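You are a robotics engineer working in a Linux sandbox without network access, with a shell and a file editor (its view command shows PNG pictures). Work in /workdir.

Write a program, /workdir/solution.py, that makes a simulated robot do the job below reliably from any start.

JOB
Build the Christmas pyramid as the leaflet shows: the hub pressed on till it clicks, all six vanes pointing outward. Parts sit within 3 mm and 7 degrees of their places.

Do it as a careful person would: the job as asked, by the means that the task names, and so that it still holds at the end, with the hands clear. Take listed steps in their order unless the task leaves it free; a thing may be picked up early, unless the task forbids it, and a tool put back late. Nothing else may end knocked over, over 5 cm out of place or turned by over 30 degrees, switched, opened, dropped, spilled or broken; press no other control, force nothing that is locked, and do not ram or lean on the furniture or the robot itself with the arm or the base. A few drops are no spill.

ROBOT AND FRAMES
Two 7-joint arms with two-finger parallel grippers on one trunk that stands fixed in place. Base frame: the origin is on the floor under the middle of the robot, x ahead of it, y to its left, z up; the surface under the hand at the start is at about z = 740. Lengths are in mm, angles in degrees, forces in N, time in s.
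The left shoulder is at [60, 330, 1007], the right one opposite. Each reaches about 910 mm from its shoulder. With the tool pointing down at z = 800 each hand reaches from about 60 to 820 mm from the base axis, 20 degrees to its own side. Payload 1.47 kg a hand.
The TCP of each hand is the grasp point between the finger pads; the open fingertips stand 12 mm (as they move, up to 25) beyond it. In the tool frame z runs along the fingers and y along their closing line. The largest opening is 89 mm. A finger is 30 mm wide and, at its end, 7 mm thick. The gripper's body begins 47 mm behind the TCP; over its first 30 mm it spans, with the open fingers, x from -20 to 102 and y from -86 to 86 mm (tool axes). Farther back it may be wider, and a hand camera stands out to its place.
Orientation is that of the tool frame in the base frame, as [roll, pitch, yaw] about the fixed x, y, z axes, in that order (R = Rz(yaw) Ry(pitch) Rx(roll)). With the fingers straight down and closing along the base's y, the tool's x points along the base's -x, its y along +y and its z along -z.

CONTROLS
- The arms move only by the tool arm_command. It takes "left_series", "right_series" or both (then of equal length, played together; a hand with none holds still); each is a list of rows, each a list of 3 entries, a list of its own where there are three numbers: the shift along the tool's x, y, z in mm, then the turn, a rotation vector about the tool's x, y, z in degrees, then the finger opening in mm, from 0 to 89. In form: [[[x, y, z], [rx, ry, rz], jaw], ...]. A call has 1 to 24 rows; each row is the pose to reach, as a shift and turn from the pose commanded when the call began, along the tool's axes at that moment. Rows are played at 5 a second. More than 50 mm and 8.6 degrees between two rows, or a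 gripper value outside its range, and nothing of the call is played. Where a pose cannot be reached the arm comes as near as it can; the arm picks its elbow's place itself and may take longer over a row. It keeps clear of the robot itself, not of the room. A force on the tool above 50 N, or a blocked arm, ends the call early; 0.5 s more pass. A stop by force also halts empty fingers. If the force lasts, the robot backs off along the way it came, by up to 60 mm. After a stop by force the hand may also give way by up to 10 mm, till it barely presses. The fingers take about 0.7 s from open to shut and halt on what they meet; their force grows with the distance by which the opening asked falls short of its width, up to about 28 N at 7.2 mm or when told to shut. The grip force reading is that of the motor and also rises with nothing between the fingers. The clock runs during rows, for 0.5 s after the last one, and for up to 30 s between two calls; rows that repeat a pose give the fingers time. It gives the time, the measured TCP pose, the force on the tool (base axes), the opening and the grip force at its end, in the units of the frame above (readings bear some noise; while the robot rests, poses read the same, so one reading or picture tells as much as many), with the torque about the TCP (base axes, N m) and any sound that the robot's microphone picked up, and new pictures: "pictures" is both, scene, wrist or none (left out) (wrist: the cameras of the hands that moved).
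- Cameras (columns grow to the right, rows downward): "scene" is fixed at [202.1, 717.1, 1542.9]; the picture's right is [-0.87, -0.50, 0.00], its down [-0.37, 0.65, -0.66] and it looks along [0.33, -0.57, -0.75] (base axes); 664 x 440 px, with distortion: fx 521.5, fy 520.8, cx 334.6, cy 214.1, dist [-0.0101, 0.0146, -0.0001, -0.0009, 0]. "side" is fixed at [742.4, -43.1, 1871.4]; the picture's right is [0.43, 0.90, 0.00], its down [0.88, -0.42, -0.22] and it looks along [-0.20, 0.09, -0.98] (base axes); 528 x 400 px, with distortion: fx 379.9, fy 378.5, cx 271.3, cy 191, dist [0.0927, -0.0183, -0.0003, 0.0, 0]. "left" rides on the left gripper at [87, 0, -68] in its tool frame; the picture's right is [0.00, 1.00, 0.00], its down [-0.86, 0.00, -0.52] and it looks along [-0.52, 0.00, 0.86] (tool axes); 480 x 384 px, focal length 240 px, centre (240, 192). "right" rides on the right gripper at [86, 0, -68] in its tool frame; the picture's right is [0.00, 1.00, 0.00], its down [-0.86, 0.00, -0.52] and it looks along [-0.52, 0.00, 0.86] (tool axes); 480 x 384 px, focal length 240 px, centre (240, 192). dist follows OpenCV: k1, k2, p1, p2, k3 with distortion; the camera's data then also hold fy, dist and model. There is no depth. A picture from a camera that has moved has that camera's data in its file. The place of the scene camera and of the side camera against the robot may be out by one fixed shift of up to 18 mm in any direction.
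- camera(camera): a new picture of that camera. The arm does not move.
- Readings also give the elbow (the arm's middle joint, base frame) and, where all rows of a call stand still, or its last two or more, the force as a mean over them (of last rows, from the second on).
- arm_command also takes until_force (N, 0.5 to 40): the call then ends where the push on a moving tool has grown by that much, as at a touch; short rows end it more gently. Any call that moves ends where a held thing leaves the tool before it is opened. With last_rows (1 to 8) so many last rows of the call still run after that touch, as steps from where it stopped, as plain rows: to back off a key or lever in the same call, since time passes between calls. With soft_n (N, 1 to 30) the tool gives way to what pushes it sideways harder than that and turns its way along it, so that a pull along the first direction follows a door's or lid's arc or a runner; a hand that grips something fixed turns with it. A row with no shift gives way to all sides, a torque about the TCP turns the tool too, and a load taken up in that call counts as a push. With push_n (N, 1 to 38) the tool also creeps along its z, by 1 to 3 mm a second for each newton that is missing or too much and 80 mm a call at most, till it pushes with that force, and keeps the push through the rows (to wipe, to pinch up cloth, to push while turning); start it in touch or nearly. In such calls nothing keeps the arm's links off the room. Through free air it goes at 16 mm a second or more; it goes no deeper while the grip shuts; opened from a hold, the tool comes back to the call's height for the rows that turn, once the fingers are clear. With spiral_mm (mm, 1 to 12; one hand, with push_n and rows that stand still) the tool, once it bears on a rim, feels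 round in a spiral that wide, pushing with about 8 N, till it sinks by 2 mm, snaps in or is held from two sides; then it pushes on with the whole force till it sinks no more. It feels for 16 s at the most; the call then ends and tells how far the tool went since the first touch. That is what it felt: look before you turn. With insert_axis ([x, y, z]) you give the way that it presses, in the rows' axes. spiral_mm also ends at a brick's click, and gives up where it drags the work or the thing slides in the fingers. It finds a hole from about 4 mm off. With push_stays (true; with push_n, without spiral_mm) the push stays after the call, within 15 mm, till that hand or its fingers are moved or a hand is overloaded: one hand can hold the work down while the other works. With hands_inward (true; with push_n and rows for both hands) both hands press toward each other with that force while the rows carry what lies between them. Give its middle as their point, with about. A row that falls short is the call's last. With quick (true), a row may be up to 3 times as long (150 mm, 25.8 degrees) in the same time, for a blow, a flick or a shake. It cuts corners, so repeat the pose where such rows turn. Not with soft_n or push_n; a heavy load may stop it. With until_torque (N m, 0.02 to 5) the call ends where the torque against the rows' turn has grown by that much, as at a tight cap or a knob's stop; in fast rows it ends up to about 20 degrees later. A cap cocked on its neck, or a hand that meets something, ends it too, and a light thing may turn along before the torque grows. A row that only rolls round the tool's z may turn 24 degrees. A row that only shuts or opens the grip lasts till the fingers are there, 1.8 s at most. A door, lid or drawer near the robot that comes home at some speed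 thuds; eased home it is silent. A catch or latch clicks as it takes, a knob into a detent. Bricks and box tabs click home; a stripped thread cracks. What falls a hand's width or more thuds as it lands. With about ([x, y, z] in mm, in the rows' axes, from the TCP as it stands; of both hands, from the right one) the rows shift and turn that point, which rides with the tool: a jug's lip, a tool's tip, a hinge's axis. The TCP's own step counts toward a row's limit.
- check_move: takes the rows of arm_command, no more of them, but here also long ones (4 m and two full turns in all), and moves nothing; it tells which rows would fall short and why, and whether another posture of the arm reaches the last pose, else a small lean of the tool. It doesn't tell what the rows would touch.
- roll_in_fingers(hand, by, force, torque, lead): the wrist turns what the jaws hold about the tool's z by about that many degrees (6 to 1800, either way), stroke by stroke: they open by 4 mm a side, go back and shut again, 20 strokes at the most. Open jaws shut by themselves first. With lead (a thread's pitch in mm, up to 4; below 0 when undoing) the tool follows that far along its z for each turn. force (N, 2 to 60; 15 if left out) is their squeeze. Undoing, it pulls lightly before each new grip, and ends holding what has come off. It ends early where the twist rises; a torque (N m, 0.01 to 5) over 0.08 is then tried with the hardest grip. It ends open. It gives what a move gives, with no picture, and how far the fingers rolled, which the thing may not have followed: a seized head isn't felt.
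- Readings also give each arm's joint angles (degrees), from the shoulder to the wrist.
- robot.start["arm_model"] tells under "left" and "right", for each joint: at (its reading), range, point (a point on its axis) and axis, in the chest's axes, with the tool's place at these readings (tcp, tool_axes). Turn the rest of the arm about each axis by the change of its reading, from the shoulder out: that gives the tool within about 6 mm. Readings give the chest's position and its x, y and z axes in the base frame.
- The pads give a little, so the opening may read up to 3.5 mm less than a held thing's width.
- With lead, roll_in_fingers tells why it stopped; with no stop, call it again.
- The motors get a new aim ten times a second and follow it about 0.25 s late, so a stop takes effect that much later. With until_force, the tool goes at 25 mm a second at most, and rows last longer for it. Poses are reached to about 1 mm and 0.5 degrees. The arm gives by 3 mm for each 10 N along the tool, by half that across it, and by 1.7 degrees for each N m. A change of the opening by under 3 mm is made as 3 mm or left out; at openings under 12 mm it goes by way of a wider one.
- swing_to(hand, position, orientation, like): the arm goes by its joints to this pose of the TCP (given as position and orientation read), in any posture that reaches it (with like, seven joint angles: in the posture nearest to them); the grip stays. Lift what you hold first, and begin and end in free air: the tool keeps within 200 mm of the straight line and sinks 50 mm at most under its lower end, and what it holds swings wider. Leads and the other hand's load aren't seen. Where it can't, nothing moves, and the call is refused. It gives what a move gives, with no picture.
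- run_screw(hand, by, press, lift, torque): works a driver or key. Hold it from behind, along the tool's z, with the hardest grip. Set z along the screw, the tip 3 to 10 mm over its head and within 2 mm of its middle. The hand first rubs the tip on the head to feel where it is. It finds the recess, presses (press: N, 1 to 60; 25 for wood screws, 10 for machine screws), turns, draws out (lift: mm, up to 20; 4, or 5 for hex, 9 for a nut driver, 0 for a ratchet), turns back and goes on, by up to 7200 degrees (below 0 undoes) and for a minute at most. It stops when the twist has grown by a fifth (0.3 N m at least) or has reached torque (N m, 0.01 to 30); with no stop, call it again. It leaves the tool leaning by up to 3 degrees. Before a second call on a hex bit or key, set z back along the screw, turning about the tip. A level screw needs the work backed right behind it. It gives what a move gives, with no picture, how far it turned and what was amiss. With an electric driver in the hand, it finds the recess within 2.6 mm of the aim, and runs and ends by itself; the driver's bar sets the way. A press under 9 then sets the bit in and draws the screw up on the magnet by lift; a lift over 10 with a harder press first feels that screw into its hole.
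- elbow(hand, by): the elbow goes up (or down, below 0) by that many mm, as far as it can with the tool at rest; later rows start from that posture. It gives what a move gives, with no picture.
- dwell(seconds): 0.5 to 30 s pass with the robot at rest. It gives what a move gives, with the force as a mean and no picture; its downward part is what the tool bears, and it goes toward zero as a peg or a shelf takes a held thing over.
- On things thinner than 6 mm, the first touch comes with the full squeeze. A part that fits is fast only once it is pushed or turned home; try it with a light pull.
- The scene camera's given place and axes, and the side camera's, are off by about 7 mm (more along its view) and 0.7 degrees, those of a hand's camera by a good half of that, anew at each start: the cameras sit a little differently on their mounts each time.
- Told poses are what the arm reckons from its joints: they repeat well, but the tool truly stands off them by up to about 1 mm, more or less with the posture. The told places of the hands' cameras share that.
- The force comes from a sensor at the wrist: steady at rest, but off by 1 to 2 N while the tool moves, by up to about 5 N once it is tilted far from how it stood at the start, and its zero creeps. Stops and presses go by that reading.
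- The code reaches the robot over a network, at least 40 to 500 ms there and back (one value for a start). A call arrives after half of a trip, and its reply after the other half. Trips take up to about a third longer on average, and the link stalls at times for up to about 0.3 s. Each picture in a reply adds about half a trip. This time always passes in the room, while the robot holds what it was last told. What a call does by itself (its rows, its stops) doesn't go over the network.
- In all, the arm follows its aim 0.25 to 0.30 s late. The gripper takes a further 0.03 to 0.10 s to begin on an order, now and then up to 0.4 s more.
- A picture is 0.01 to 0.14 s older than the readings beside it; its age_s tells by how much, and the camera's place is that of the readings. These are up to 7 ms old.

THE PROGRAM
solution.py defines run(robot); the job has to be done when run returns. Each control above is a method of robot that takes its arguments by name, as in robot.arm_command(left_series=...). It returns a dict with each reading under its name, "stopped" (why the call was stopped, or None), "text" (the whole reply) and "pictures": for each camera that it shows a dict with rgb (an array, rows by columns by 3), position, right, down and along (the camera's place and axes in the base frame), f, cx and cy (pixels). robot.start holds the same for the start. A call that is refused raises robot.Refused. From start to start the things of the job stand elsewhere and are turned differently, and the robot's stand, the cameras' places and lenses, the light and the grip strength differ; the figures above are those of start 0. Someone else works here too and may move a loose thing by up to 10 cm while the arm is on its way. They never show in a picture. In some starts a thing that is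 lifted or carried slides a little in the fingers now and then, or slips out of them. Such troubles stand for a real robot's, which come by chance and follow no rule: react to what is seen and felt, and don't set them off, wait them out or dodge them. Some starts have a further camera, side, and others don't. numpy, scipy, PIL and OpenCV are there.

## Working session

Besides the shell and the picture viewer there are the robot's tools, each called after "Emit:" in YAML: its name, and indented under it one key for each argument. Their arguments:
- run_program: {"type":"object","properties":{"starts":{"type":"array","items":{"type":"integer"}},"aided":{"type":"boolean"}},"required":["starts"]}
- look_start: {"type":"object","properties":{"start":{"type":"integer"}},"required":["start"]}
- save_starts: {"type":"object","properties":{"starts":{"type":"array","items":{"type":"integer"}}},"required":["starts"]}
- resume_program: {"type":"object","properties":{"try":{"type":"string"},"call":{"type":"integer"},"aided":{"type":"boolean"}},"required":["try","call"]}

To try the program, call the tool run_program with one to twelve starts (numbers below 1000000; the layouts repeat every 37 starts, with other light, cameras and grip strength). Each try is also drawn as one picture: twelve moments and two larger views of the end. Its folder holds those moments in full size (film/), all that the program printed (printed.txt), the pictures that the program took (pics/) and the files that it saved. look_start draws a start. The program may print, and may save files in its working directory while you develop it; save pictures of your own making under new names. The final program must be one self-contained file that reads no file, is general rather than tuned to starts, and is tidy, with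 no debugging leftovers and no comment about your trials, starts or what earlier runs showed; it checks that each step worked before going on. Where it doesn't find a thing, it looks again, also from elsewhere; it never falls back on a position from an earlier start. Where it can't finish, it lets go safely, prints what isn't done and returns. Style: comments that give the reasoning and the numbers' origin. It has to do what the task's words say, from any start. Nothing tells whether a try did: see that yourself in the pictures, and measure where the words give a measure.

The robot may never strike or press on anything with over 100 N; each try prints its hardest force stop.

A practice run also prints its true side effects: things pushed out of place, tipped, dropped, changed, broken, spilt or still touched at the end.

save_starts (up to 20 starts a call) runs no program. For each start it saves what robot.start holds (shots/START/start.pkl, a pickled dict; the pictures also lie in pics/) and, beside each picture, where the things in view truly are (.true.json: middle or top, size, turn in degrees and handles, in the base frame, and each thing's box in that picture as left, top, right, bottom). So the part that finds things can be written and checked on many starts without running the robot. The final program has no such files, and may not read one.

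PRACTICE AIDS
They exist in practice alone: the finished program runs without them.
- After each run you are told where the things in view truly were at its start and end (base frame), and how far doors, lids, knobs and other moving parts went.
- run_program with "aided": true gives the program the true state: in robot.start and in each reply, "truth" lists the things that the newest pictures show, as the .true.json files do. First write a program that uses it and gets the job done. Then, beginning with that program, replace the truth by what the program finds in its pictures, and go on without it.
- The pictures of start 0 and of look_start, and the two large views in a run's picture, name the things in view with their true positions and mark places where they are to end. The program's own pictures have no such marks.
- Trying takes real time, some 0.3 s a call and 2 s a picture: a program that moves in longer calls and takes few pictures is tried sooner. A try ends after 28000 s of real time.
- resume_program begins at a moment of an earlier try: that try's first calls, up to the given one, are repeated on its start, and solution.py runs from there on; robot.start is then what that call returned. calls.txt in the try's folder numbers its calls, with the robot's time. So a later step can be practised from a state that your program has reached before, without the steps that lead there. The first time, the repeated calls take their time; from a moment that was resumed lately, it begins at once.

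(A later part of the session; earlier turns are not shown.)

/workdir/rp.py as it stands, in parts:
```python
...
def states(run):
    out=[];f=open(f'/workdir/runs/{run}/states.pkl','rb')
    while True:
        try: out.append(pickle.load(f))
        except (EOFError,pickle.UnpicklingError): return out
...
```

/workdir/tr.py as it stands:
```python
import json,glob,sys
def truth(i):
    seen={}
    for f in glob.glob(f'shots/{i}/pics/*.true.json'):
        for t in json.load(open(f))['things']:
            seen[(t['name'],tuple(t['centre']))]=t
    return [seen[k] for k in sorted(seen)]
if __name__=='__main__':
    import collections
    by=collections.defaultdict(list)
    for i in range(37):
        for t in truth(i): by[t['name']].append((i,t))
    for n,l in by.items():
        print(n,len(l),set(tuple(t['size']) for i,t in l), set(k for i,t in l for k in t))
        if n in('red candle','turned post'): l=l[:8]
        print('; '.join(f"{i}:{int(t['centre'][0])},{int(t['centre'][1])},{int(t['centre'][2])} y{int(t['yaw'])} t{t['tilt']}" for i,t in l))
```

```bash
cd /workdir && ls && wc -l src/* && cat q2.py && cat mk.sh && cat rp.py
```

```text
__pycache__
_all.py
a.py
a2.py
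cal.py
cal2.py
calib.pkl
calib2.pkl
calib3.pkl
data.py
dev.py
e1.py
e2.py
e3.py
ed.py
fake.py
fing.py
kin0.py
lg.sh
lib0.py
mk.sh
mont.py
od.py
ov.sh
pics
q1.py
q2.py
raw.py
rec.py
rect.py
redo.py
rp.py
runs
shots
smoke.py
solution.py
src
start0
sw.py
t1.py
t2.py
t3.py
t4.py
t5.py
t6.py
top.py
tr.py
tune.py
v
worlds
x_meet.py
x_orbit.py
x_survey.py
    20 src/p0_head.py
   214 src/p1_geometry.py
   121 src/p2_models.py
   301 src/p3_vision.py
   258 src/p3b_search.py
   223 src/p4_arm.py
   290 src/p5_motion.py
   400 src/p6_stock.py
   555 src/p7_plan.py
   693 src/p8_skills.py
  3075 total
from smoke import *
R=Run('016_start30');m=R.at(276);f=m.loose('fir')[0];t0=time.time()
S=m.strokes(f);print(len(S),time.time()-t0)
for s in S[:8]:
    t0=time.time();p=m.pusher(f,s);print(np.round(s),p and (p[0].side,np.round(p[1][0][:3,2],2),np.round(p[1][0][:3,1],2)),'%.1f'%(time.time()-t0))
R=Run('016_start3');m=R.at(136);f=m.loose('spindle')[0]
S=m.strokes(f);print(len(S))
for s in S[:25]:
    p=m.pusher(f,s)
    if p: print(np.round(s),p and (p[0].side,np.round(p[1][0][:3,2],2),np.round(p[1][0][:3,1],2)))
for run,ns in(('016_start3',(42,46,49,52,55,59)),('016_start30',(8,13,19,23))):
    R=Run(run)
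    for n in ns:
        m=R.at(R.st[0]['n']);m.things=[t for t in m.things if t.kind!='spindle'];t0=time.time();m.find_creeping([R.view(n)],m.table)
        print(run,n,[(np.round(t.at[:3,3]),round(t.tilt),round(azimuth(t.at[:3,2]))) for t in m.all_of('spindle')],'%.1f'%(time.time()-t0))
#!/bin/bash
# usage: mk.sh [extra.py ...]  -> solution.py with the recorder
cd /workdir; cat src/p*.py "$@" rec.py > solution.py; python -m py_compile solution.py
from dev import *
from tr import truth
def load(run):
    out=[];f=open(f'/workdir/runs/{run}/rec.pkl','rb')
    while True:
        try: out.append(pickle.load(f))
        except (EOFError,pickle.UnpicklingError): return out
def unpack(r):
    r=dict(r);r['pictures']={c:{**p,'rgb':cv2.imdecode(p['rgb'],1)} for c,p in r['pictures'].items()};return r
def views_of(run,upto=None):
    """Mover after calibration, and all later views, by call number"""
    rec=load(run);rb=Replay(rec);m=Watcher(rb);vs={-k-1:v for k,v in enumerate(m.calibrate())}
    for n,(name,k,r,_) in enumerate(rec):
        if n<=rb.n or isinstance(r,str) or (upto and n not in upto and name=='camera'): continue
        if name=='camera': a=m.arms[k['camera']=='right'];vs[n]=m.view_of(a,unpack(r)['pictures'][a.side])
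        elif 'left_position' in r:
            for a in m.arms: a.read(r)
    return m,vs
class End(BaseException): pass
class Replay:
    class Refused(Exception): pass
    def __init__(s,rec,stop=None): s.rec=rec;s.start=unpack(rec[0][2]);s.n=0;s.stop=stop or len(rec)
    def __getattr__(s,name):
        def call(**k):
            s.n+=1
            if s.n>=s.stop: raise End()
            n,kk,r,_=s.rec[s.n]
            if n!=name: raise End(f'diverged at {s.n}: {n} vs {name}')
            if isinstance(r,str): raise s.Refused(r)
            return unpack(r)
        return call
def states(run):
    out=[];f=open(f'/workdir/runs/{run}/states.pkl','rb')
    while True:
        try: out.append(pickle.load(f))
        except (EOFError,pickle.UnpicklingError): return out
class Run:
    """m at a state; views by call number"""
    def __init__(s,run):
        from fake import Fake
        s.rec=load(run);s.st=states(run);s.m=Builder(Fake(unpack(s.rec[0][2])));s.at(s.st[0]['n'])
    def at(s,n,k=-1):
        st=[x for x in s.st if x['n']<=n];st=[x for x in st if x['n']==st[-1]['n']][k];m=s.m;m.things=[]
        for kind,at,seat in st['things']: m.things.append(Thing(kind,at));m.things[-1].seat=None if seat is None else SEATS[seat]
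        m.table=st['table'];m.lowest=TABLE;m.wall=m.table[1,0]-10
        for a,(mo,j,at,w,h) in zip(m.arms,st['arms']):
            a.mount.at=mo;a.joints=j;a.at=at;a.width=w;a.held=None if h is None else m.things[h]
            if a.held: a.in_hand=inv(at)@a.held.at;a.hold=Hold(a,a.held,min((g for g in GRIPS if g.kind==a.held.kind),key=lambda g:abs(g.width-w)),0,inv(a.in_hand),0,[],None)
        return m
    def view(s,n):
        name,k,r,_=s.rec[n];m=s.m;keep=[(a.at,a.joints,a.width,a.held) for a in m.arms]
        prev=next(x[2] for x in s.rec[n::-1] if not isinstance(x[2],str) and 'left_position' in x[2])
        for a in m.arms: a.held=None;a.read(prev)
        a=m.arms[k['camera']=='right'];v=m.view_of(a,unpack(r)['pictures'][a.side])
        for a,x in zip(m.arms,keep): a.at,a.joints,a.width,a.held=x
        return v
    def last(s,n):
        """the pictures just before call n (inclusive)"""
        out=[]
        while s.rec[n][0] in('camera','dwell'): out=[n]*(s.rec[n][0]=='camera')+out;n-=1
        return out
    def show(s,ns,kinds=None,size=300,pad=25):
        ims=[];labels=[]
        for n in ns:
            m=s.at(n);T=[a.held for a in m.arms if a.held] if kinds is None else [t for t in m.things if t.kind in kinds]
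            for c in s.last(n):
                v=s.view(c);ims.append(draw(v,[(t.shape,t.at) for t in T],screens_of(m.things,*T),size=size,pad=pad));labels.append(c)
        return ims,labels



def frames(run,stop=None):
    """replays with the present code; returns locals of each frame at the first exception"""
    rb=Replay(load(run),stop);rb.t=0;m=Builder(rb)
    try: m.build()
    except BaseException as e:
        print(repr(e));tb=e.__traceback__;out={}
        while tb: out[tb.tb_frame.f_code.co_name]=dict(tb.tb_frame.f_locals);tb=tb.tb_next
        return m,out
```

```bash
cd /workdir && cat src/p8_skills.py
```

```text
# ---------------------------------------------------------------------------------------------
# Picking up, handing over, putting in
# ---------------------------------------------------------------------------------------------

TOUCH = 4.0  # a push of this much is a touch; the sensor errs by up to 2 N while the tool moves
# Where else to try a hole than where it is seen. The parts' chamfers catch it from about 1.2 mm off.
HOPS = [0 * Z] * 2 + [1.4 * heading(a) for a in (0, 180, 90, 270)] + [2.4 * heading(a) for a in (45, 225, 135, 315)]


def off_square(eyes, target, other_eye):
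    """Rates eyes by how nearly they look at the target from the same side as another, or from across."""
    return sum(1.5 * (unit((eyes - target) * axes) @ unit((other_eye - target) * axes)) ** 2 for axes in (1, X + Y))


class Picker(Planner):
    """The moves that take a part into the fingers, each with the looks that go with it."""

    def lose(self, part, why):
        self.forget(part)
        raise Mishap(f'the {part.kind} {why}')

    def check_neighbours(self, views, place):
        self.review(views, square_round(place, 180), sure=False)
        if self.last_seen is not None:
            raise Mishap('something is no longer where it was')

    def check_supports(self, things, bodies):
        """Doubts a built thing whose outline is in view but does not lie on edges."""
        for thing, body in zip(things, bodies):
            if body.support < 0.3 and body.length > 120:
                self.last_seen = thing.middle
                raise Mishap(f'the {thing.kind} is not where it was')

    def confirm(self, part, view):
        """Measures a loose part in a new view. Its older views count too, as long as they agree."""
        screens = screens_of(self.things, part)
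        fresh = max((fit([view], [self.body_of(part)], screens, reaches, spacing=3)[0] for reaches in (FINE, COARSE)), key=merit)
        log('  confirm', part.kind, 'merit %.2f' % merit(fresh), 'moved %.1f' % differ(part.kind, fresh.at, part.at))
        # Before a ground of its own colour a part shows few edges; they will do if they are where they were.
        unmoved, others = differ(part.kind, fresh.at, part.at) < 2.5, [thing for thing in self.things if thing is not part]
        if not (unmoved and merit(fresh) > 0.7 or self.shows(part.kind, fresh, [view], others, 0.2 if unmoved else 0.35)):
            self.forget(part)
            if part.kind == 'spindle':
                # If it has tipped, there is no time for a search.
                self.find_creeping([view], np.clip(square_round(part.middle, 200), *self.table))
                self.last_seen = self.last_seen if self.missing('spindle') else None
            raise Mishap(f'the {part.kind} is not where it was')
        agree = differ(part.kind, fresh.at, part.at) < 7
        part.views = [view] + part.views[:4] * int(agree)
        bodies = [fit(part.views, [self.body_of(Thing(part.kind, at))], screens, FINE, slack=0.6, spacing=3)[0]
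                  for at in [fresh.at] + look_alikes(part.kind, fresh.at) * (not part.close)]
        # A look-alike has to be clearly better than the pose that earlier views have chosen.
        body = max(bodies, key=lambda body: merit(body) + 0.03 * (body is bodies[0]))
        log('   ', np.round([merit(b) for b in bodies], 2), 'unsure %.2f' % body.unsure(part.shape.middle), np.round(apply(body.at, part.shape.middle), 1), 'tilt %.1f' % angle(body.at[:3, 2], Z))
        part.at = body.at

    def follow(self, part, arm, lead):
        """Measures a creeping spindle in two pictures, and takes the pose that it will have `lead` seconds later."""
        def fitted(view, at):
            return fit([view], [Body(part.shape, at, (6, 6, 6, 4, 4, 5))], screens_of(self.things, part), COARSE)[0]

        way, views, times = heading(azimuth(part.at[:3, 2])), [], []
        arm.settle()
        for pause in (0.5, 2.0):
            times.append(self.robot.dwell(seconds=pause)['t'])
            views.append(self.snap(arm))
        guesses = [pose(far * way) @ part.at for far in range(-36, 40 if part.close else 170, 12)]
        first = max((fitted(views[0], at) for at in guesses), key=merit)
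        second = fitted(views[1], first.at)
        speed = (second.at - first.at)[:3, 3] @ way / (times[1] - times[0])
        log('  follow %.2f %.2f speed %.2f' % (merit(first), merit(second), speed), np.round(second.at[:3, 3], 1), np.round(apart(part.at, second.at), 1), 't', times[1])
        if merit(second) < 0.5:
            self.lose(part, 'is not where it was')
        part.at = pose(np.clip(speed, 0, 2.5) * lead * way) @ second.at

    def waylay(self, hold):
        """As get_ready, for a creeping spindle: the plan is made for where it will be when the hand is there."""
        arm, part, end = hold.arm, hold.part, hold.end
        if not part.close:
            self.fly_high()
            eyes = eyes_round(part.middle, (260, 320, 380), (45, 65, 85))
            self.look_or_clear(arm, eyes, part.middle, norm(eyes - end.ready[:3, 3]) / 100)
            self.keep_over = None
            self.follow(part, arm, lead=20)
            part.close = True
            return False
        self.travel(arm, end.postures[1], end.ready)
        self.follow(part, arm, lead=7)
        distance, degrees = apart(part.at, end.at)
        return distance < 30 and degrees < 20 and self.obstacles(part).hand_gap(part.at @ hold.grasp, hold.grip.opening) > -1

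    def get_ready(self, hold):
        """Brings the open hand before the part and measures it. Tells whether the plan still fits."""
        arm, part, end = hold.arm, hold.part, hold.end
        part.at = planned = end.at @ inv(hold.roll)
        if arm.jaw != hold.grip.opening:
            arm.set_jaw(hold.grip.opening)
        self.make_room(arm, end.postures)
        if part.creeps:
            return self.waylay(hold)
        if not part.close:
            eyes = eyes_round(part.middle, (130 + part.shape.radius,), (45, 65, 85))
            costs = 0.7 * off_square(eyes, part.middle, (end.ready @ arm.mount.at)[:3, 3])
            view = self.look_from(arm, eyes, part.middle, costs, sights=apply(part.at, part.shape.centres),
                                  hand_side=-0.7 * end.tool[:3, 0])
            if view:
                self.confirm(part, view)
                self.check_neighbours([view], part.middle)
        if differ(part.kind, part.at, planned) < 6:
            self.travel(arm, end.postures[1], end.ready)
            self.confirm(part, self.snap(arm))
        part.close = True
        return (differ(part.kind, part.at, planned) < 6 and apart(part.at, planned)[1] < 20
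                and self.obstacles(part).hand_gap(part.at @ hold.roll @ hold.grasp, hold.grip.opening) > -1)

    @staticmethod
    def reach_in(arm, tool, way_out):
        """Brings the open fingers round a part, slowly for the last 5 mm. Tells whether they got there."""
        start = arm.at
        arm.move(pose(max((start - tool)[:3, 3] @ way_out - 5, 20) * way_out) @ tool)
        arm.move(pose(5 * way_out) @ tool, step=5, until_force=TOUCH + 2)
        if not arm.stopped:
            arm.move(tool, step=1.2, until_force=TOUCH)
        short = apart(arm.at, tool)[0]
        log('  reach_in short %.1f' % short, np.round(arm.force, 1))
        if short > 2.5:
            arm.move(start)
        elif arm.stopped:
            arm.shift(0.6 * way_out)
        return short <= 2.5

    @staticmethod
    def pinch(arm, grip):
        """Shuts the fingers. Tells whether they halt at the part's width, less what the pads give."""
        arm.set_jaw(0)
        log('  pinch width %.1f of %.1f' % (arm.width, grip.width), np.round(arm.force, 1))
        return max(grip.width - 3.5, 0.35 * grip.width) < arm.width < grip.width + 2.5

    @staticmethod
    def take(hold, part):
        """Notes the part as held. The fingers have drawn it into their middle plane."""
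        arm = hold.arm
        in_hand = inv(arm.at) @ part.at @ hold.roll
        in_hand = pose(-apply(in_hand, hold.grip.patch.mean(0))[1] * Y) @ in_hand
        arm.held, arm.in_hand, arm.gripped, arm.hold = part, in_hand, in_hand, hold
        part.at, part.seat, part.square = arm.at @ in_hand, None, False

    def pick_up(self, hold):
        arm, part, end = hold.arm, hold.part, hold.end
        part.close, part.views = False, []
        if not self.reach_in(arm, part.at @ hold.roll @ hold.grasp, end.way_out):
            raise Mishap(f'the fingers met something on their way to the {part.kind}')
        if not self.pinch(arm, hold.grip):
            self.let_go(arm, hold.grip.opening, end.way_out)
            raise Mishap(f'the fingers missed the {part.kind}')
        self.take(hold, part)
        arm.shift(20 * Z, step=4)
        arm.shift((end.rise - 20) * Z)
        self.check_held(arm)

    @staticmethod
    def let_go(arm, opening, way_out):
        arm.held = None
        arm.set_jaw(opening)
        arm.shift(BACK * way_out, step=8)

    @staticmethod
    def held_body(arm, slid=False):
        """A held part is as it was gripped, unless it has slid; that it does in the plane of the pads."""
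        body = Body(arm.held.shape, arm.at @ arm.gripped, (3, 0.7, 3, 1.5, 7, 1.5) if slid else (0.6, 0.4, 0.6, 0.7, 0.9, 0.7),
                    inv(arm.gripped) @ pose((fingertip(arm.width) - 10) * Z))
        body.at = arm.held.at.copy()
        body.shape_in = lambda view: None if view.earlier else body.shape
        return body

    def check_fingers(self, arm):
        if arm.emptied:
            part, arm.held = arm.held, None
            self.lose(part, 'has slipped out of the fingers')

    def measure(self, views, things, reaches, arm=None, doubt=1.0):
        """Measures built things together, and with them the part that an arm holds. Returns the bodies."""
        def attempt(held, reaches, doubt):
            return fit(views, [self.body_of(thing, doubt) for thing in things] + held, screens, reaches, slack, spacing=3)

        def held(slid=False):
            return [self.held_body(arm, slid)] if arm else []

        screens = screens_of(self.things, *things, arm and arm.held)
        slack = [0.3 if view.mount is views[0].mount else 1.0 for view in views]
        bodies = attempt(held(), reaches, doubt)
        if min(map(merit, bodies[:len(things)]), default=1) < 0.65:
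            # A touch may have tipped a support as far as the play in its hole lets it.
            bodies = max(bodies, attempt(held(), WIDE, 2.0), key=lambda found: sum(map(merit, found)) + 0.05 * (found is bodies))
        if arm and merit(bodies[-1]) < 0.7:
            # That the part has slid is believed only if it makes a clearly better fit.
            slid = attempt(held(slid=True), COARSE, 1.5)
            if merit(slid[-1]) < 0.55:
                slid = max(slid, attempt([self.seek_in_fingers(arm, views)], FINE, 1.5), key=lambda found: merit(found[-1]))
            if merit(slid[-1]) > max(merit(bodies[-1]) + 0.17, 0.5):
                log('  SLID %.2f -> %.2f' % (merit(bodies[-1]), merit(slid[-1])), np.round(slid[-1].strayed(), 1))
                bodies, arm.gripped = slid, inv(arm.at) @ slid[-1].at
        for thing, body in zip(things, bodies):
            if merit(body) > 0.35:
                self.update(thing, body.at)
        if arm and merit(bodies[-1]) > 0.35:
            arm.held.at, arm.in_hand = bodies[-1].at, inv(arm.at) @ bodies[-1].at
        return bodies

    def seek_in_fingers(self, arm, views):
        """The best fit of the held part from many guesses of how it has slid and turned."""
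        bodies = []
        for step in itertools.product((-6, 0, 6), (0,), (0, 7), (0,), (-30, -14, 0, 14, 30), (0,)):
            body = self.held_body(arm, slid=True)
            body.nudge(np.array(step))
            body.guess = body.at
            bodies += fit(views, [body], screens_of(self.things, arm.held), (12, 7, 3, 2), slack=1.0, spacing=5)
        return max(bodies, key=merit)

    def check_held(self, arm, views=None):
        self.check_fingers(arm)
        body = self.measure(views or [self.snap(arm)], [], FINE, arm)[0]
        log('  held merit %.2f' % merit(body), np.round(body.strayed(), 1), 'width %.1f' % arm.width)

    def hand_over(self, giver, place, meeting):
        """The taker measures the part in the giver's fingers and grips it; only then does the giver let go."""
        taker, part, grip = place.arm, giver.held, giver.hold.grip
        self.make_room(giver, meeting.postures[0])
        self.travel(giver, meeting.postures[0][0], meeting.tools[0][0])
        if taker.jaw != place.grip.opening:
            taker.set_jaw(place.grip.opening)
        self.travel(taker, meeting.postures[1][1], meeting.tools[1][1], others_yield=False)
        self.check_held(giver, [self.snap(giver), self.snap(taker)])
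        if not self.hands_fit(giver.at, grip, part.at @ meeting.grasp, place.grip, 1.2):
            raise Mishap(f'the {part.kind} has slid, and the hands no longer fit round it')
        taker.move(part.at @ meeting.grasp @ pose(-40 * Z))
        # Now the part is measured as the taker reckons, which is not quite as the giver does.
        body = fit([self.snap(taker), self.snap(giver)], [Body(part.shape, part.at, (3, 3, 3, 1.5, 1.5, 1.5))],
                   screens_of(self.things, part), COARSE, slack=1.2)[0]
        log('  taker sees %.2f' % merit(body), np.round(body.strayed(), 1))
        tool = body.at @ meeting.grasp
        taken = merit(body) > 0.35 and self.reach_in(taker, tool, -tool[:3, 2]) and self.pinch(taker, place.grip)
        leaver, opening = (giver, grip.release) if taken else (taker, place.grip.opening)
        if taken:
            giver.held, part.at = None, body.at
            self.take(place, part)
        if leaver.jaw != opening:
            leaver.set_jaw(opening)
        leaver.move(leaver.at @ pose(-30 * Z), step=6, rest=0)
        leaver.move(leaver.at @ pose((30 - STAND_OFF) * Z))
        if not taken:
            raise Mishap(f'the other hand did not get hold of the {part.kind}')
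        self.check_held(taker, [self.snap(taker), self.snap(giver)])

    def lay_down(self, arm):
        """Puts the held part on the table, so that it can be taken another way."""
        part, hold = arm.held, self.resting_place(arm)
        if hold is None:
            raise Mishap(f'there is no room to put the {part.kind} down')
        log('  lay_down at', np.round(hold.end.at[:3, 3]))
        self.make_room(arm, hold.end.postures)
        self.travel(arm, hold.end.postures[2], hold.end.top)
        self.check_held(arm)
        tool = hold.end.at @ inv(arm.in_hand)
        arm.move(pose(6 * Z) @ tool, step=6, until_force=TOUCH)
        if not arm.stopped:
            arm.shift((TABLE - 3 - apply(part.at, part.shape.points)[:, 2].min()) * Z, step=0.8, until_force=TOUCH - 1)
        self.let_go(arm, hold.grip.opening, hold.end.way_out)
        part.stays_free = True

    def nudge(self, part):
< truncated lines 273-379 >
...helper.joints)).min() > 8:
                    arm.move(tools[-1], step=15)
                    view = self.snap(arm)
                    view.earlier, view.screens = True, [*view.screens, (work.part.shape, work.part.at)]
                    work.earlier.append(view)
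        if work.earlier:
            arm.move(top, step=15)
        log('  peeks', len(work.earlier))

    def both_views(self, work):
        return [self.snap(work.arm)] + ([self.snap(self.other(work.arm))] if work.watched else [])

    def check_work(self, work, reaches=FINE, doubt=0.3):
        """Measures the held part together with what it goes into."""
        arm = work.arm
        self.check_fingers(arm)
        bodies = self.measure(self.both_views(work) + work.earlier, work.supports, reaches, arm, doubt)
        log('  work', np.round([merit(b) for b in bodies], 2), 'unsure %.2f %.2f' % (bodies[-1].unsure(0 * Z), max(b.unsure(apply(inv(b.at), self.mouths(work.seat)[0])) for b in bodies[:-1])),
            'slip', np.round(bodies[-1].strayed(), 1), 'h %.1f' % self.height(work))
        if not work.entered:
            self.check_supports(work.supports, bodies)
            distance, degrees = apart(inv(arm.in_hand), work.grasp)
            if distance > 6 or degrees > 7:
                raise Mishap(f'the {work.part.kind} has slid in the fingers')

    def target(self, work, height):
        """The part's pose at a height over its seat. The bar goes by the rod first, and then by the pegs."""
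        goal = turned_like(work.part.kind, self.seat_pose(work.seat), work.part.at)
        if work.part.kind == 'bar':
            pegs = np.array([apply(post.at, 150 * Z) for post in self.built('post')])
            middle = apply(self.built('spindle')[0].at, 186 * Z) if height > 30 else pegs.mean(0)
            goal = turned_like('bar', pose((*middle[:2], goal[2, 3])) @ turn(azimuth(pegs[0] - pegs[1]) * Z), work.part.at)
        return goal @ pose(height * Z)

    def height(self, work):
        return apply(inv(self.seat_pose(work.seat)), work.part.at[:3, 3])[2]

    def line_up(self, work, height, hop=0 * Z):
        goal = self.target(work, height)
        log('  line_up off', np.round(apply(inv(goal), work.part.at[:3, 3]), 1), np.round(rotvec(inv(goal) @ work.part.at), 1))
        work.arm.come_down(pose(hop) @ goal @ inv(work.arm.in_hand))

    def lower(self, work, height, force):
        """Lowers the part by feel, at 5 mm a second, to a height over its seat, and measures it there."""
        work.arm.shift((height - self.height(work)) * self.seat_pose(work.seat)[:3, 2], step=1.0, until_force=force)
        log('  lower to %.1f got %.1f' % (height, self.height(work)), np.round(work.arm.force, 1))
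        if work.part.kind != 'bar':
            work.earlier = []  # the posts stand firm, but the rotor tips and turns at a touch
        self.check_work(work)

    def thread(self, work, mouth, floor):
        """Gets the part into the mouth of its hole and on toward the floor, both given as heights over the seat."""
        arm, foot = work.arm, work.part.at[:3, 3]
        # The pads bear a twist of about 0.2 N m; the bar meets its pegs 74 mm from them.
        lever = POST_X if work.part.kind == 'bar' else norm((apply(arm.at, (fingertip(arm.width) - 10) * Z) - foot)[:2])
        force = float(np.clip(200 / max(lever, 1), TOUCH, 7))
        # One camera tells least about places along its own line of sight, so the first hops go that way.
        sight = turn(azimuth(foot - (arm.at @ arm.mount.at)[:3, 3]) * Z)
        self.line_up(work, mouth + 8)
        self.check_work(work)
        for hop in HOPS:
            self.line_up(work, mouth + 2.5, apply(sight, hop))
            work.rest_force = arm.force
            self.lower(work, floor, force)
            if self.height(work) < mouth - 3.5:
                return
            arm.shift(4 * Z, step=2)
        raise Mishap(f'the {work.part.kind} does not find its hole')

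    def press(self, work, floor, force):
        """Gives way sideways, by the arm's 0.15 mm for each N, and then pushes on."""
        work.arm.shift(0.15 * (work.arm.force - work.rest_force) * (1, 1, 0))
        self.lower(work, floor, force)

    @staticmethod
    def press_home(arm, most):
        """Pushes down by a few newtons at a time until a click is heard, and then takes the push off.

        It gives up after `most` mm. Tells whether it clicked, or has borne more than any click takes.
        """
        start, rest, push = arm.at, arm.force, 0.0
        for _ in range(30):
            log('   push %.1f' % (start - arm.at)[2, 3], np.round(arm.force - rest, 1))
            if arm.clicked or (start - arm.at)[2, 3] > most or push > 33:
                break
            arm.shift(-1.5 * Z, step=0.5)
            push = (arm.force - rest)[2]
        arm.shift(0.3 * max(push, 0) * Z, step=2)  # the arm gives 0.3 mm for each N
        return arm.clicked or push > 33

    def tamp(self, hub):
        """Where the hub has slid in the fingers rather than clicked, the fingertips press on its top."""
        hold = first_possible(self.picks(hub, grips=[KNOB]))
        if hold is None:
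            raise Mishap('the top of the hub is out of reach')
        log('tamp', _sh(hold))
        self.close_in(hold, hub)
        hold.arm.clicked = False
        hub.fast = self.press_home(hold.arm, 20)
        hold.arm.shift(BACK * hold.end.way_out, step=8)
        self.check_seated(hub, [self.snap(hold.arm)])

    def insert(self, work):
        """Brings the held part from over its hole into its seat."""
        kind, mouth = work.part.kind, work.seat.depth
        work.arm.clicked = False
        if kind == 'bar':
            self.thread(work, mouth, 29)
            if self.height(work) > 32:
                self.press(work, 29, 12)
            # The rod now goes where the bar takes it.
            mouth, work.supports = PEG_HEIGHT, [thing for thing in work.supports if thing.kind != 'spindle']
        self.thread(work, mouth, -2)
        work.entered = True
        if kind == 'hub':
            work.part.fast = self.press_home(work.arm, self.height(work) + 2.5)
        for force in (12, 18) * (kind != 'hub'):
            if self.height(work) > 1.5:
                self.press(work, -4, force)

    def put_in(self, hold):
        work = Work(hold, self.supports(hold.end.seat))
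        arm, part, end, seat = work.arm, work.part, work.end, work.seat
        helper, planned = self.other(arm), self.seat_pose(seat)
        view = self.post_watch(work)
        if view:
            if seat.host != 'base':
                self.refind_rotor([view])
            bodies = self.measure([view], work.supports, COARSE, doubt=0.6)
            log('  host', np.round([merit(b) for b in bodies], 2), np.round(bodies[0].strayed(), 1), 'eye', np.round(view.eye - end.at[:3, 3]))
            self.check_supports(work.supports, bodies)
            self.check_neighbours([view], planned[:3, 3])
            if apart(planned, self.seat_pose(seat))[0] > 8:
                return
        stood = helper.at
        self.travel(arm, end.postures[2], end.top)
        if apart(helper.at, stood)[0] > 5 or not view:
            self.post_watch(work)
        self.peek(work)
        arm.move(self.target(work, seat.depth + HOVER + 12) @ inv(arm.in_hand), step=10)
        self.check_work(work, COARSE, 1.0)
        self.insert(work)
        part.seat = seat
        self.let_go(arm, hold.grip.release, end.way_out)
        self.check_seated(part, self.both_views(work))

    def check_seated(self, part, views):
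        """Measures a part in its seat; where that leaves a doubt, the hands look from other sides too."""
        seat = part.seat
        for again in (False, True):
            if again:
                views = views + self.look_round(part.middle, 2, (150, 220), (25, 45, 65), apply(part.at, part.shape.centres))
            body = self.measure(views, [*self.supports(seat), part], FINE)[-1]
            local = inv(turned_like(part.kind, self.seat_pose(seat), part.at)) @ part.at
            log('  seated merit %.2f' % merit(body), np.round(local[:3, 3], 1), np.round(rotvec(local), 1))
            if merit(body) > 0.45 - 0.1 * again and self.sits(part.kind, part.at, seat):
                self.install(part, seat)
                return
        self.lose(part, 'is not in its seat')


# ---------------------------------------------------------------------------------------------
# The job
# ---------------------------------------------------------------------------------------------

PATIENCE = 45  # steps; a part takes two or three of them, and a mishap a few more


class Builder(Fitter):
    """Takes one step at a time, each chosen from how things then stand, so a mishap just leads to other steps."""

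    def fetch(self, kind):
        """Picks up a part. Where none can go straight to a seat, one is fetched to be put down elsewhere."""
        parts = self.loose(kind)
        hold = None if parts[0].creeps else self.rescue()
        if hold:
            log('rescue', hold.part.kind, _sh(hold), np.round(hold.part.middle))
        if hold is None:
            stand = self.out_of_reach(parts[0]) and self.better_stand(parts[0])
            if stand:
                self.drag_base(*stand)
                return
            plan = self.plan([hold for part in parts for hold in self.picks(part)], kind)
            log(kind, 't=%.0f cpu %.0f' % (self.robot.t, _time.process_time()), *([show(plan), np.round(plan.pick.part.middle), 'tilt %.0f' % plan.pick.part.tilt] if plan else ['no plan']))
            hold = plan.pick if plan else self.any_pick(parts)
        if hold is None:
            self.nudge(parts[self.searches % len(parts)])
            return
        self.trying = hold
        if self.get_ready(hold):
            self.pick_up(hold)

    def deliver(self, arm):
        self.check_fingers(arm)
        kind, plan = arm.held.kind, self.plan_from_hand(arm)
        log(' deliver', plan and show(plan))
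        if plan is None:
            self.lay_down(arm)
            raise Mishap(f'the {kind} could not be brought to a seat as it was held')
        elif plan.meeting:
            self.trying = plan.place
            self.hand_over(arm, plan.place, plan.meeting)
        else:
            self.trying = plan.place
            self.put_in(plan.place)

    def back_off(self, arm):
        """Takes a hand out of a tight place: upward with a part, or else the roomiest way."""
        obstacles = self.obstacles()

        def gap(shift):
            tool = pose(shift) @ arm.at
            return min(obstacles.hand_gap(tool, arm.width), obstacles.load_gap(arm.held, tool @ arm.in_hand) if arm.held else ROOMY)

        if gap(0 * Z) < 12:
            ways = [Z] if arm.held else [-arm.at[:3, 2], unit(Z - arm.at[:3, 2]), Z]
            arm.shift(BACK * max(ways, key=lambda way: sum(gap(way * far) for far in (5, 12, 25, BACK))), step=2, until_force=6)
            if arm.stopped and arm.held:
                # The part is caught, and pulling on would drag the work along.
                self.forget(arm.held)
                self.let_go(arm, arm.hold.grip.release, arm.hold.end.way_out)

    def recover(self):
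        self.failed += filter(None, [self.trying])
        self.trying = None
        for arm in self.arms:
            if arm.held and arm.emptied:
                self.forget(arm.held)
                arm.held = None
            self.back_off(arm)
            if arm.held and not arm.emptied:
                self.check_held(arm)

    def inspect(self):
        """Looks at the finished pyramid from all round, since a later step may have undone an earlier one."""
        base = self.built('base')[0]
        views = self.look_round(base.middle + 110 * Z, 4, (270, 340), (15, 30, 45))
        self.refind_base(views)
        self.refind_rotor(views)
        self.review(views, square_round(base.middle, 150), sure=False)
        parts = self.built('candle') + self.built('vane')
        for part, body in zip(parts, self.measure(views, parts, FINE) if views else ()):
            local = inv(turned_like(part.kind, self.seat_pose(part.seat), part.at)) @ part.at
            log('  final', part.kind, '%.2f' % merit(body), np.round(local[:3, 3], 1), np.round(rotvec(local), 1))
            if merit(body) > 0.6 and not self.sits(part.kind, part.at, part.seat):
                self.check_seated(part, views)
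        if self.last_seen is not None:
            raise Mishap('something is amiss with the pyramid')

    def step(self):
        """Does the next thing that is due. Tells whether the job is done."""
        holder, kind = next((arm for arm in self.arms if arm.held), None), self.due()
        self.keep_over, self.trying = None, None
        if self.table is None:
            self.first_look()
        elif self.last_seen is not None or self.missing('base') or (kind and not self.loose(kind) and self.missing(kind)):
            self.search()
            for wanted in filter(None, ('base', self.due())):
                if self.missing(wanted) and not self.loose(wanted):
                    raise Mishap(f'the {wanted} is not to be found')
        elif holder and holder.held.kind == kind:
            self.deliver(holder)
        elif holder:
            self.lay_down(holder)
        elif kind is None:
            self.inspect()
            return True
        elif self.loose(kind):
            self.fetch(kind)
        else:
            self.tamp(self.built('hub')[0])
        return False

    def build(self):
        """Goes on until the job is done, or until many steps in a row have built nothing new."""
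        most, idle, trouble = 0, 0, None
        while idle < PATIENCE:
            try:
                if trouble:
                    trouble = None
                    self.recover()
                if self.step():
                    return True
            except (Mishap, self.robot.Refused) as mishap:
                log('MISHAP', mishap)
                trouble = mishap
                print(f'Trying again: {mishap}.')
            count = sum(thing.fast for thing in self.things if thing.seat)
            if count > most:
                most, idle, self.failed = count, 0, []
            idle += 1
        return False

    def finish(self):
        """Puts down what is still held, and takes the hands away."""
        self.keep_over = None
        for arm in self.arms:
            with suppress(Mishap, self.robot.Refused):
                self.back_off(arm)
                if arm.held:
                    self.lay_down(arm)
        for arm in self.arms:
            with suppress(Mishap, self.robot.Refused):
                self.park(arm)


def run(robot):
    builder = Builder(robot)
    done = builder.build()
    builder.finish()
    log('END', done)
    if done:
        print('The pyramid is built.')
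    else:
        print('Not done:', ', '.join(builder.undone()) or 'the last check of the pyramid')
```

```bash
cd /workdir && sed -n 268,382p src/p8_skills.py
```

```text
            arm.shift((TABLE - 3 - apply(part.at, part.shape.points)[:, 2].min()) * Z, step=0.8, until_force=TOUCH - 1)
        self.let_go(arm, hold.grip.opening, hold.end.way_out)
        part.stays_free = True

    def nudge(self, part):
        """Pushes a part that cannot be gripped to where it has more room. It may roll, so it is sought again."""
        for shift in self.strokes(part)[:25]:
            found = self.pusher(part, shift)
            if found:
                break
        else:
            self.lose(part, 'cannot be gripped where it seems to lie')
        (arm, (tool, ready), postures), planned = found, part.at
        log('nudge', part.kind, arm.side, np.round(shift), 'tilt %.0f' % angle(tool[:3, 2], -Z), np.round(part.middle))
        arm.set_jaw(0)
        self.make_room(arm, postures)
        self.travel(arm, postures[1], ready)
        self.confirm(part, self.snap(arm))
        if differ(part.kind, part.at, planned) < 3 and not self.any_pick([part]):
            if self.reach_in(arm, tool, -tool[:3, 2]):
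                arm.shift(shift, step=2.5, until_force=TOUCH + 1)
                log('  pushed', np.round((arm.at - tool)[:3, 3]), np.round(arm.force, 1))
                part.at = pose((arm.at - tool)[:3, 3]) @ part.at
                arm.shift(-3 * unit(shift), step=2)
                arm.shift(-BACK * tool[:3, 2], step=8)
            self.forget(part)

    def close_in(self, hold, thing):
        """Brings the open fingers round a handle on a built thing, which is measured once more on the way."""
        arm, end, planned = hold.arm, hold.end, thing.at
        self.trying = hold
        if arm.jaw != hold.grip.opening:
            arm.set_jaw(hold.grip.opening)
        self.make_room(arm, end.postures)
        self.travel(arm, end.postures[1], end.ready)
        view = self.snap(arm)
        self.check_supports([thing], self.measure([view], [thing], COARSE))
        self.check_neighbours([view], thing.middle)
        if not self.reach_in(arm, thing.at @ inv(planned) @ end.tool, end.way_out):
            raise Mishap(f'the fingers met something on their way to the {thing.kind}')

    def drag_base(self, hold, shift):
        """Slides the base by one of its cups. It may turn on the way, so it is sought again afterwards."""
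        arm, base = hold.arm, self.built('base')[0]
        log('drag', np.round(shift), _sh(hold))
        self.close_in(hold, base)
        if self.pinch(arm, CUP):
            start = arm.at
            arm.shift(shift, step=2.5, until_force=15)
            log('  dragged', np.round((arm.at - start)[:3, 3]), np.round(arm.force, 1))
            self.update(base, pose((arm.at - start)[:3, 3]) @ base.at)
        self.let_go(arm, CUP.opening, hold.end.way_out)
        self.last_seen = base.middle


class Work:
    """One try at putting a held part into its seat."""

    def __init__(self, hold, supports):
        self.arm, self.part, self.grasp, self.end, self.seat = hold.arm, hold.part, hold.grasp, hold.end, hold.end.seat
        self.supports = supports  # what the part meets on its way into the seat
        self.watched = False  # whether the free hand looks on
        self.earlier = []  # views of the supports that still hold, as nothing has been touched since
        self.entered = False  # whether the part is so far in that it is not to be drawn out again
        self.rest_force = np.zeros(3)


class Fitter(Picker):
    """The moves that put a held part into its seat, while the free hand watches from the side."""

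    def supports(self, seat):
        kinds = {'bar': ('base', 'post', 'spindle'), 'hub': ('bar', 'spindle')}.get(seat.kind, (seat.host,))
        return [thing for kind in kinds for thing in self.built(kind)]

    def mouths(self, seat):
        """Points round the places where a part first meets its supports."""
        places = [(0, 0, seat.depth)] + [(x, 0, PEG_HEIGHT) for x in (POST_X, -POST_X) if seat.kind == 'bar']
        return apply(self.seat_pose(seat), np.vstack([ring(4, 1, sides=4) + place for place in places]))

    def post_watch(self, work):
        """Sends the free hand to where it sees the hole from the side, and returns its picture."""
        arm, helper, seat = work.arm, self.other(work.arm), work.seat
        mouth = self.seat_pose(seat)[:3, 3] + seat.depth * Z
        hover = pose((seat.depth + HOVER) * Z) @ work.end.tool
        eyes = eyes_round(mouth, (125, 170, 230, 310), (12, 24, 37, 50))
        costs = (off_square(eyes, mouth, (hover @ arm.mount.at)[:3, 3])
                 + norm(eyes - mouth) / 70 + 1.2 * np.abs(unit(eyes - mouth)[:, 2] - 0.5))
        sights = np.vstack([self.mouths(seat), mouth + np.outer((HOVER + 3, HOVER + 12), Z)])
        if helper.jaw != OPEN:
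            helper.set_jaw(OPEN)
        view = self.look_from(helper, eyes, mouth + 10 * Z, costs, sights=sights, keep_off=work.end.postures,
                              screens=[*arm.screens(hover), (HOUSING, hover)])
        work.watched = view is not None
        return view

    def peek(self, work):
        """Where the part will hide its hole from the hand's own camera, the hand first looks past it on both sides."""
        def hides(tool):
            eye = (tool @ arm.mount.at)[:3, 3]
            return hidden(eye, self.mouths(work.seat), [(work.part.shape, tool @ arm.in_hand), *arm.screens(tool)]).mean() > 0.2

        arm, helper, top = work.arm, self.other(work.arm), work.arm.at
        if not hides(pose((work.seat.depth + HOVER) * Z) @ work.end.tool):
            return
        obstacles, across = self.obstacles(), np.cross(Z, heading(azimuth((top @ arm.mount.at)[:3, 3] - work.end.at[:3, 3])))
        for side in (across, -across):
            far = next((far for far in range(15, 70, 5) if not hides(pose(far * side) @ top)), None)
            tools = [pose(share * (far + 5) * side) @ top for share in (0, 0.33, 0.67, 1)] if far else [top]
            postures = straight_postures(arm.chain, tools, arm.joints)
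            if far and postures is not None:
                balls = arm.chain.balls(postures)
                if self.gaps_along(arm, tools, balls, obstacles).min() > 3 and arm_gaps(balls, helper.chain.balls(helper.joints)).min() > 8:
                    arm.move(tools[-1], step=15)
                    view = self.snap(arm)
                    view.earlier, view.screens = True, [*view.screens, (work.part.shape, work.part.at)]
```

```bash
cd /workdir && cat smoke.py; export OMP_NUM_THREADS=1 OPENBLAS_NUM_THREADS=1; python - <<'E'
from rp import *
for run,n in(('016_start30',276),('016_start3',136)):
    st=states(run)
    for x in st:
        if n-40<=x['n']<=n: print(run,x['n'],[k for k,at,s in x['things'] if s is None and k in('fir','spindle')], {k:v for k,v in x.items() if k not in('things','arms','table','n')})
E
```

```text
"""runs the whole control flow on a world with perfect vision and a kinematic robot"""
from t5 import *
import dev,traceback
def fit_(views,bodies,*a,**k):
    for b in bodies: b.support,b.length,b.covariance=0.95,600.,np.eye(6)*.01
    return bodies
dev.fit=fit_;dev.coloured=lambda *a,**k:1.;dev.find_parts=lambda *a,**k:[];dev.find_slab=lambda *a,**k:None
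class Sim(Fake):
    clicks=True
    def arm_command(s,**k):
        r=super().arm_command(**k);m=s.m
        for a in m.arms:
            if a.side+'_series' in k and a.jaw==0: s.state[a.side+'_width']=(a.hold if a.held else m.trying).grip.width
        r=dict(s.state);f=sys._getframe(1);names=[]
        while f: names.append(f.f_code.co_name);f=f.f_back
        if 'press_home' in names and (s.clicks or 'tamp' in names): r['heard']='snap'
        return r
    def dwell(s,seconds): s.t+=seconds;s.n+=1;return dict(s.state)
def prepare(i):
    m=world(i);s=Sim(m.robot.start);s.m=m;m.robot=s
    for a in m.arms: a.robot=s;a.read(s.state)
    return m,s
if __name__=='__main__':
  for i in sys.argv[1:]:
    m,s=prepare(int(i.rstrip('tv')));s.clicks='t' not in i;t0=time.time();out=[]
    dev.log=lambda *a:out.append(' '.join(map(str,a))) if 'v' in i or str(a[0]).strip() in('MISHAP','rescue','drag','tamp','lay_down at','search') else None
    dev.print=lambda *a:None
    try: done=m.build();m.finish()
    except Exception: traceback.print_exc();done='CRASH'
    print(i,done,m.undone(),'t %.0f cpu %.0f'%(s.t,time.time()-t0),'|'.join(x[:50] for x in out[:14]),flush=True)
016_start30 238 ['fir', 'fir'] {'label': '  held merit 0.80'}
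016_start30 238 ['fir', 'fir'] {'label': ' deliver'}
016_start30 242 ['fir', 'fir'] {'label': '  rotor 0.90 -> 0.90'}
016_start30 242 ['fir', 'fir'] {'label': '  host'}
016_start30 256 ['fir', 'fir'] {'label': '  peeks'}
016_start30 260 ['fir', 'fir'] {'label': '  work'}
016_start30 260 ['fir', 'fir'] {'label': '  line_up off'}
016_start30 265 ['fir', 'fir'] {'label': '  work'}
016_start30 265 ['fir', 'fir'] {'label': '  line_up off'}
016_start30 268 ['fir', 'fir'] {'label': '  lower to -2.0 got -0.5'}
016_start30 271 ['fir', 'fir'] {'label': '  work'}
016_start30 276 ['fir'] {'label': '  seated merit 0.81'}
016_start30 276 ['fir'] {'label': 'fir'}
016_start30 276 [] {'label': 'MISHAP'}
016_start3 123 ['fir', 'fir', 'fir'] {'label': '  refind base 0.94 4342'}
016_start3 123 ['fir', 'fir', 'fir', 'spindle'] {'label': ' found; missing'}
016_start3 123 ['fir', 'fir', 'fir', 'spindle'] {'label': 'spindle'}
016_start3 123 ['fir', 'fir', 'fir'] {'label': 'MISHAP'}
016_start3 123 ['fir', 'fir', 'fir'] {'label': 'search'}
016_start3 136 ['fir', 'fir', 'fir'] {'label': '  refind base 0.91 1307'}
016_start3 136 ['fir', 'fir', 'fir', 'spindle'] {'label': ' found; missing'}
016_start3 136 ['fir', 'fir', 'fir', 'spindle'] {'label': 'spindle'}
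016_start3 136 ['fir', 'fir', 'fir'] {'label': 'MISHAP'}
016_start3 136 ['fir', 'fir', 'fir'] {'label': 'search'}
```

```bash
cd /workdir && export OMP_NUM_THREADS=1 OPENBLAS_NUM_THREADS=1; sed -i "s/R.at(276)/R.at(276,1)/; s/R.at(136)/R.at(136,2)/" q2.py; timeout 550 python q2.py
```

```text
20 0.753042459487915
[-87. -50.   0.] None 0.3
[-25. -25.   0.] None 0.3
[-52. -30.   0.] None 0.3
[-42. -42.   0.] None 0.3
[-18. -30.   0.] None 0.3
[-30. -18.   0.] ('left', array([-0.26, -0.26, -0.93]), array([ 0.53, -0.84,  0.09])) 0.2
[-58. -16.   0.] None 0.4
[-34.  -9.   0.] ('left', array([-0.26, -0.26, -0.93]), array([ 0.31, -0.93,  0.18])) 0.2
58
016_start3 42 [] 0.0
016_start3 46 [] 0.0
016_start3 49 [] 0.0
016_start3 52 [] 0.0
016_start3 55 [] 0.0
016_start3 59 [] 0.0
016_start30 8 [] 0.0
016_start30 13 [] 0.0
016_start30 19 [] 0.0
016_start30 23 [] 0.0
```

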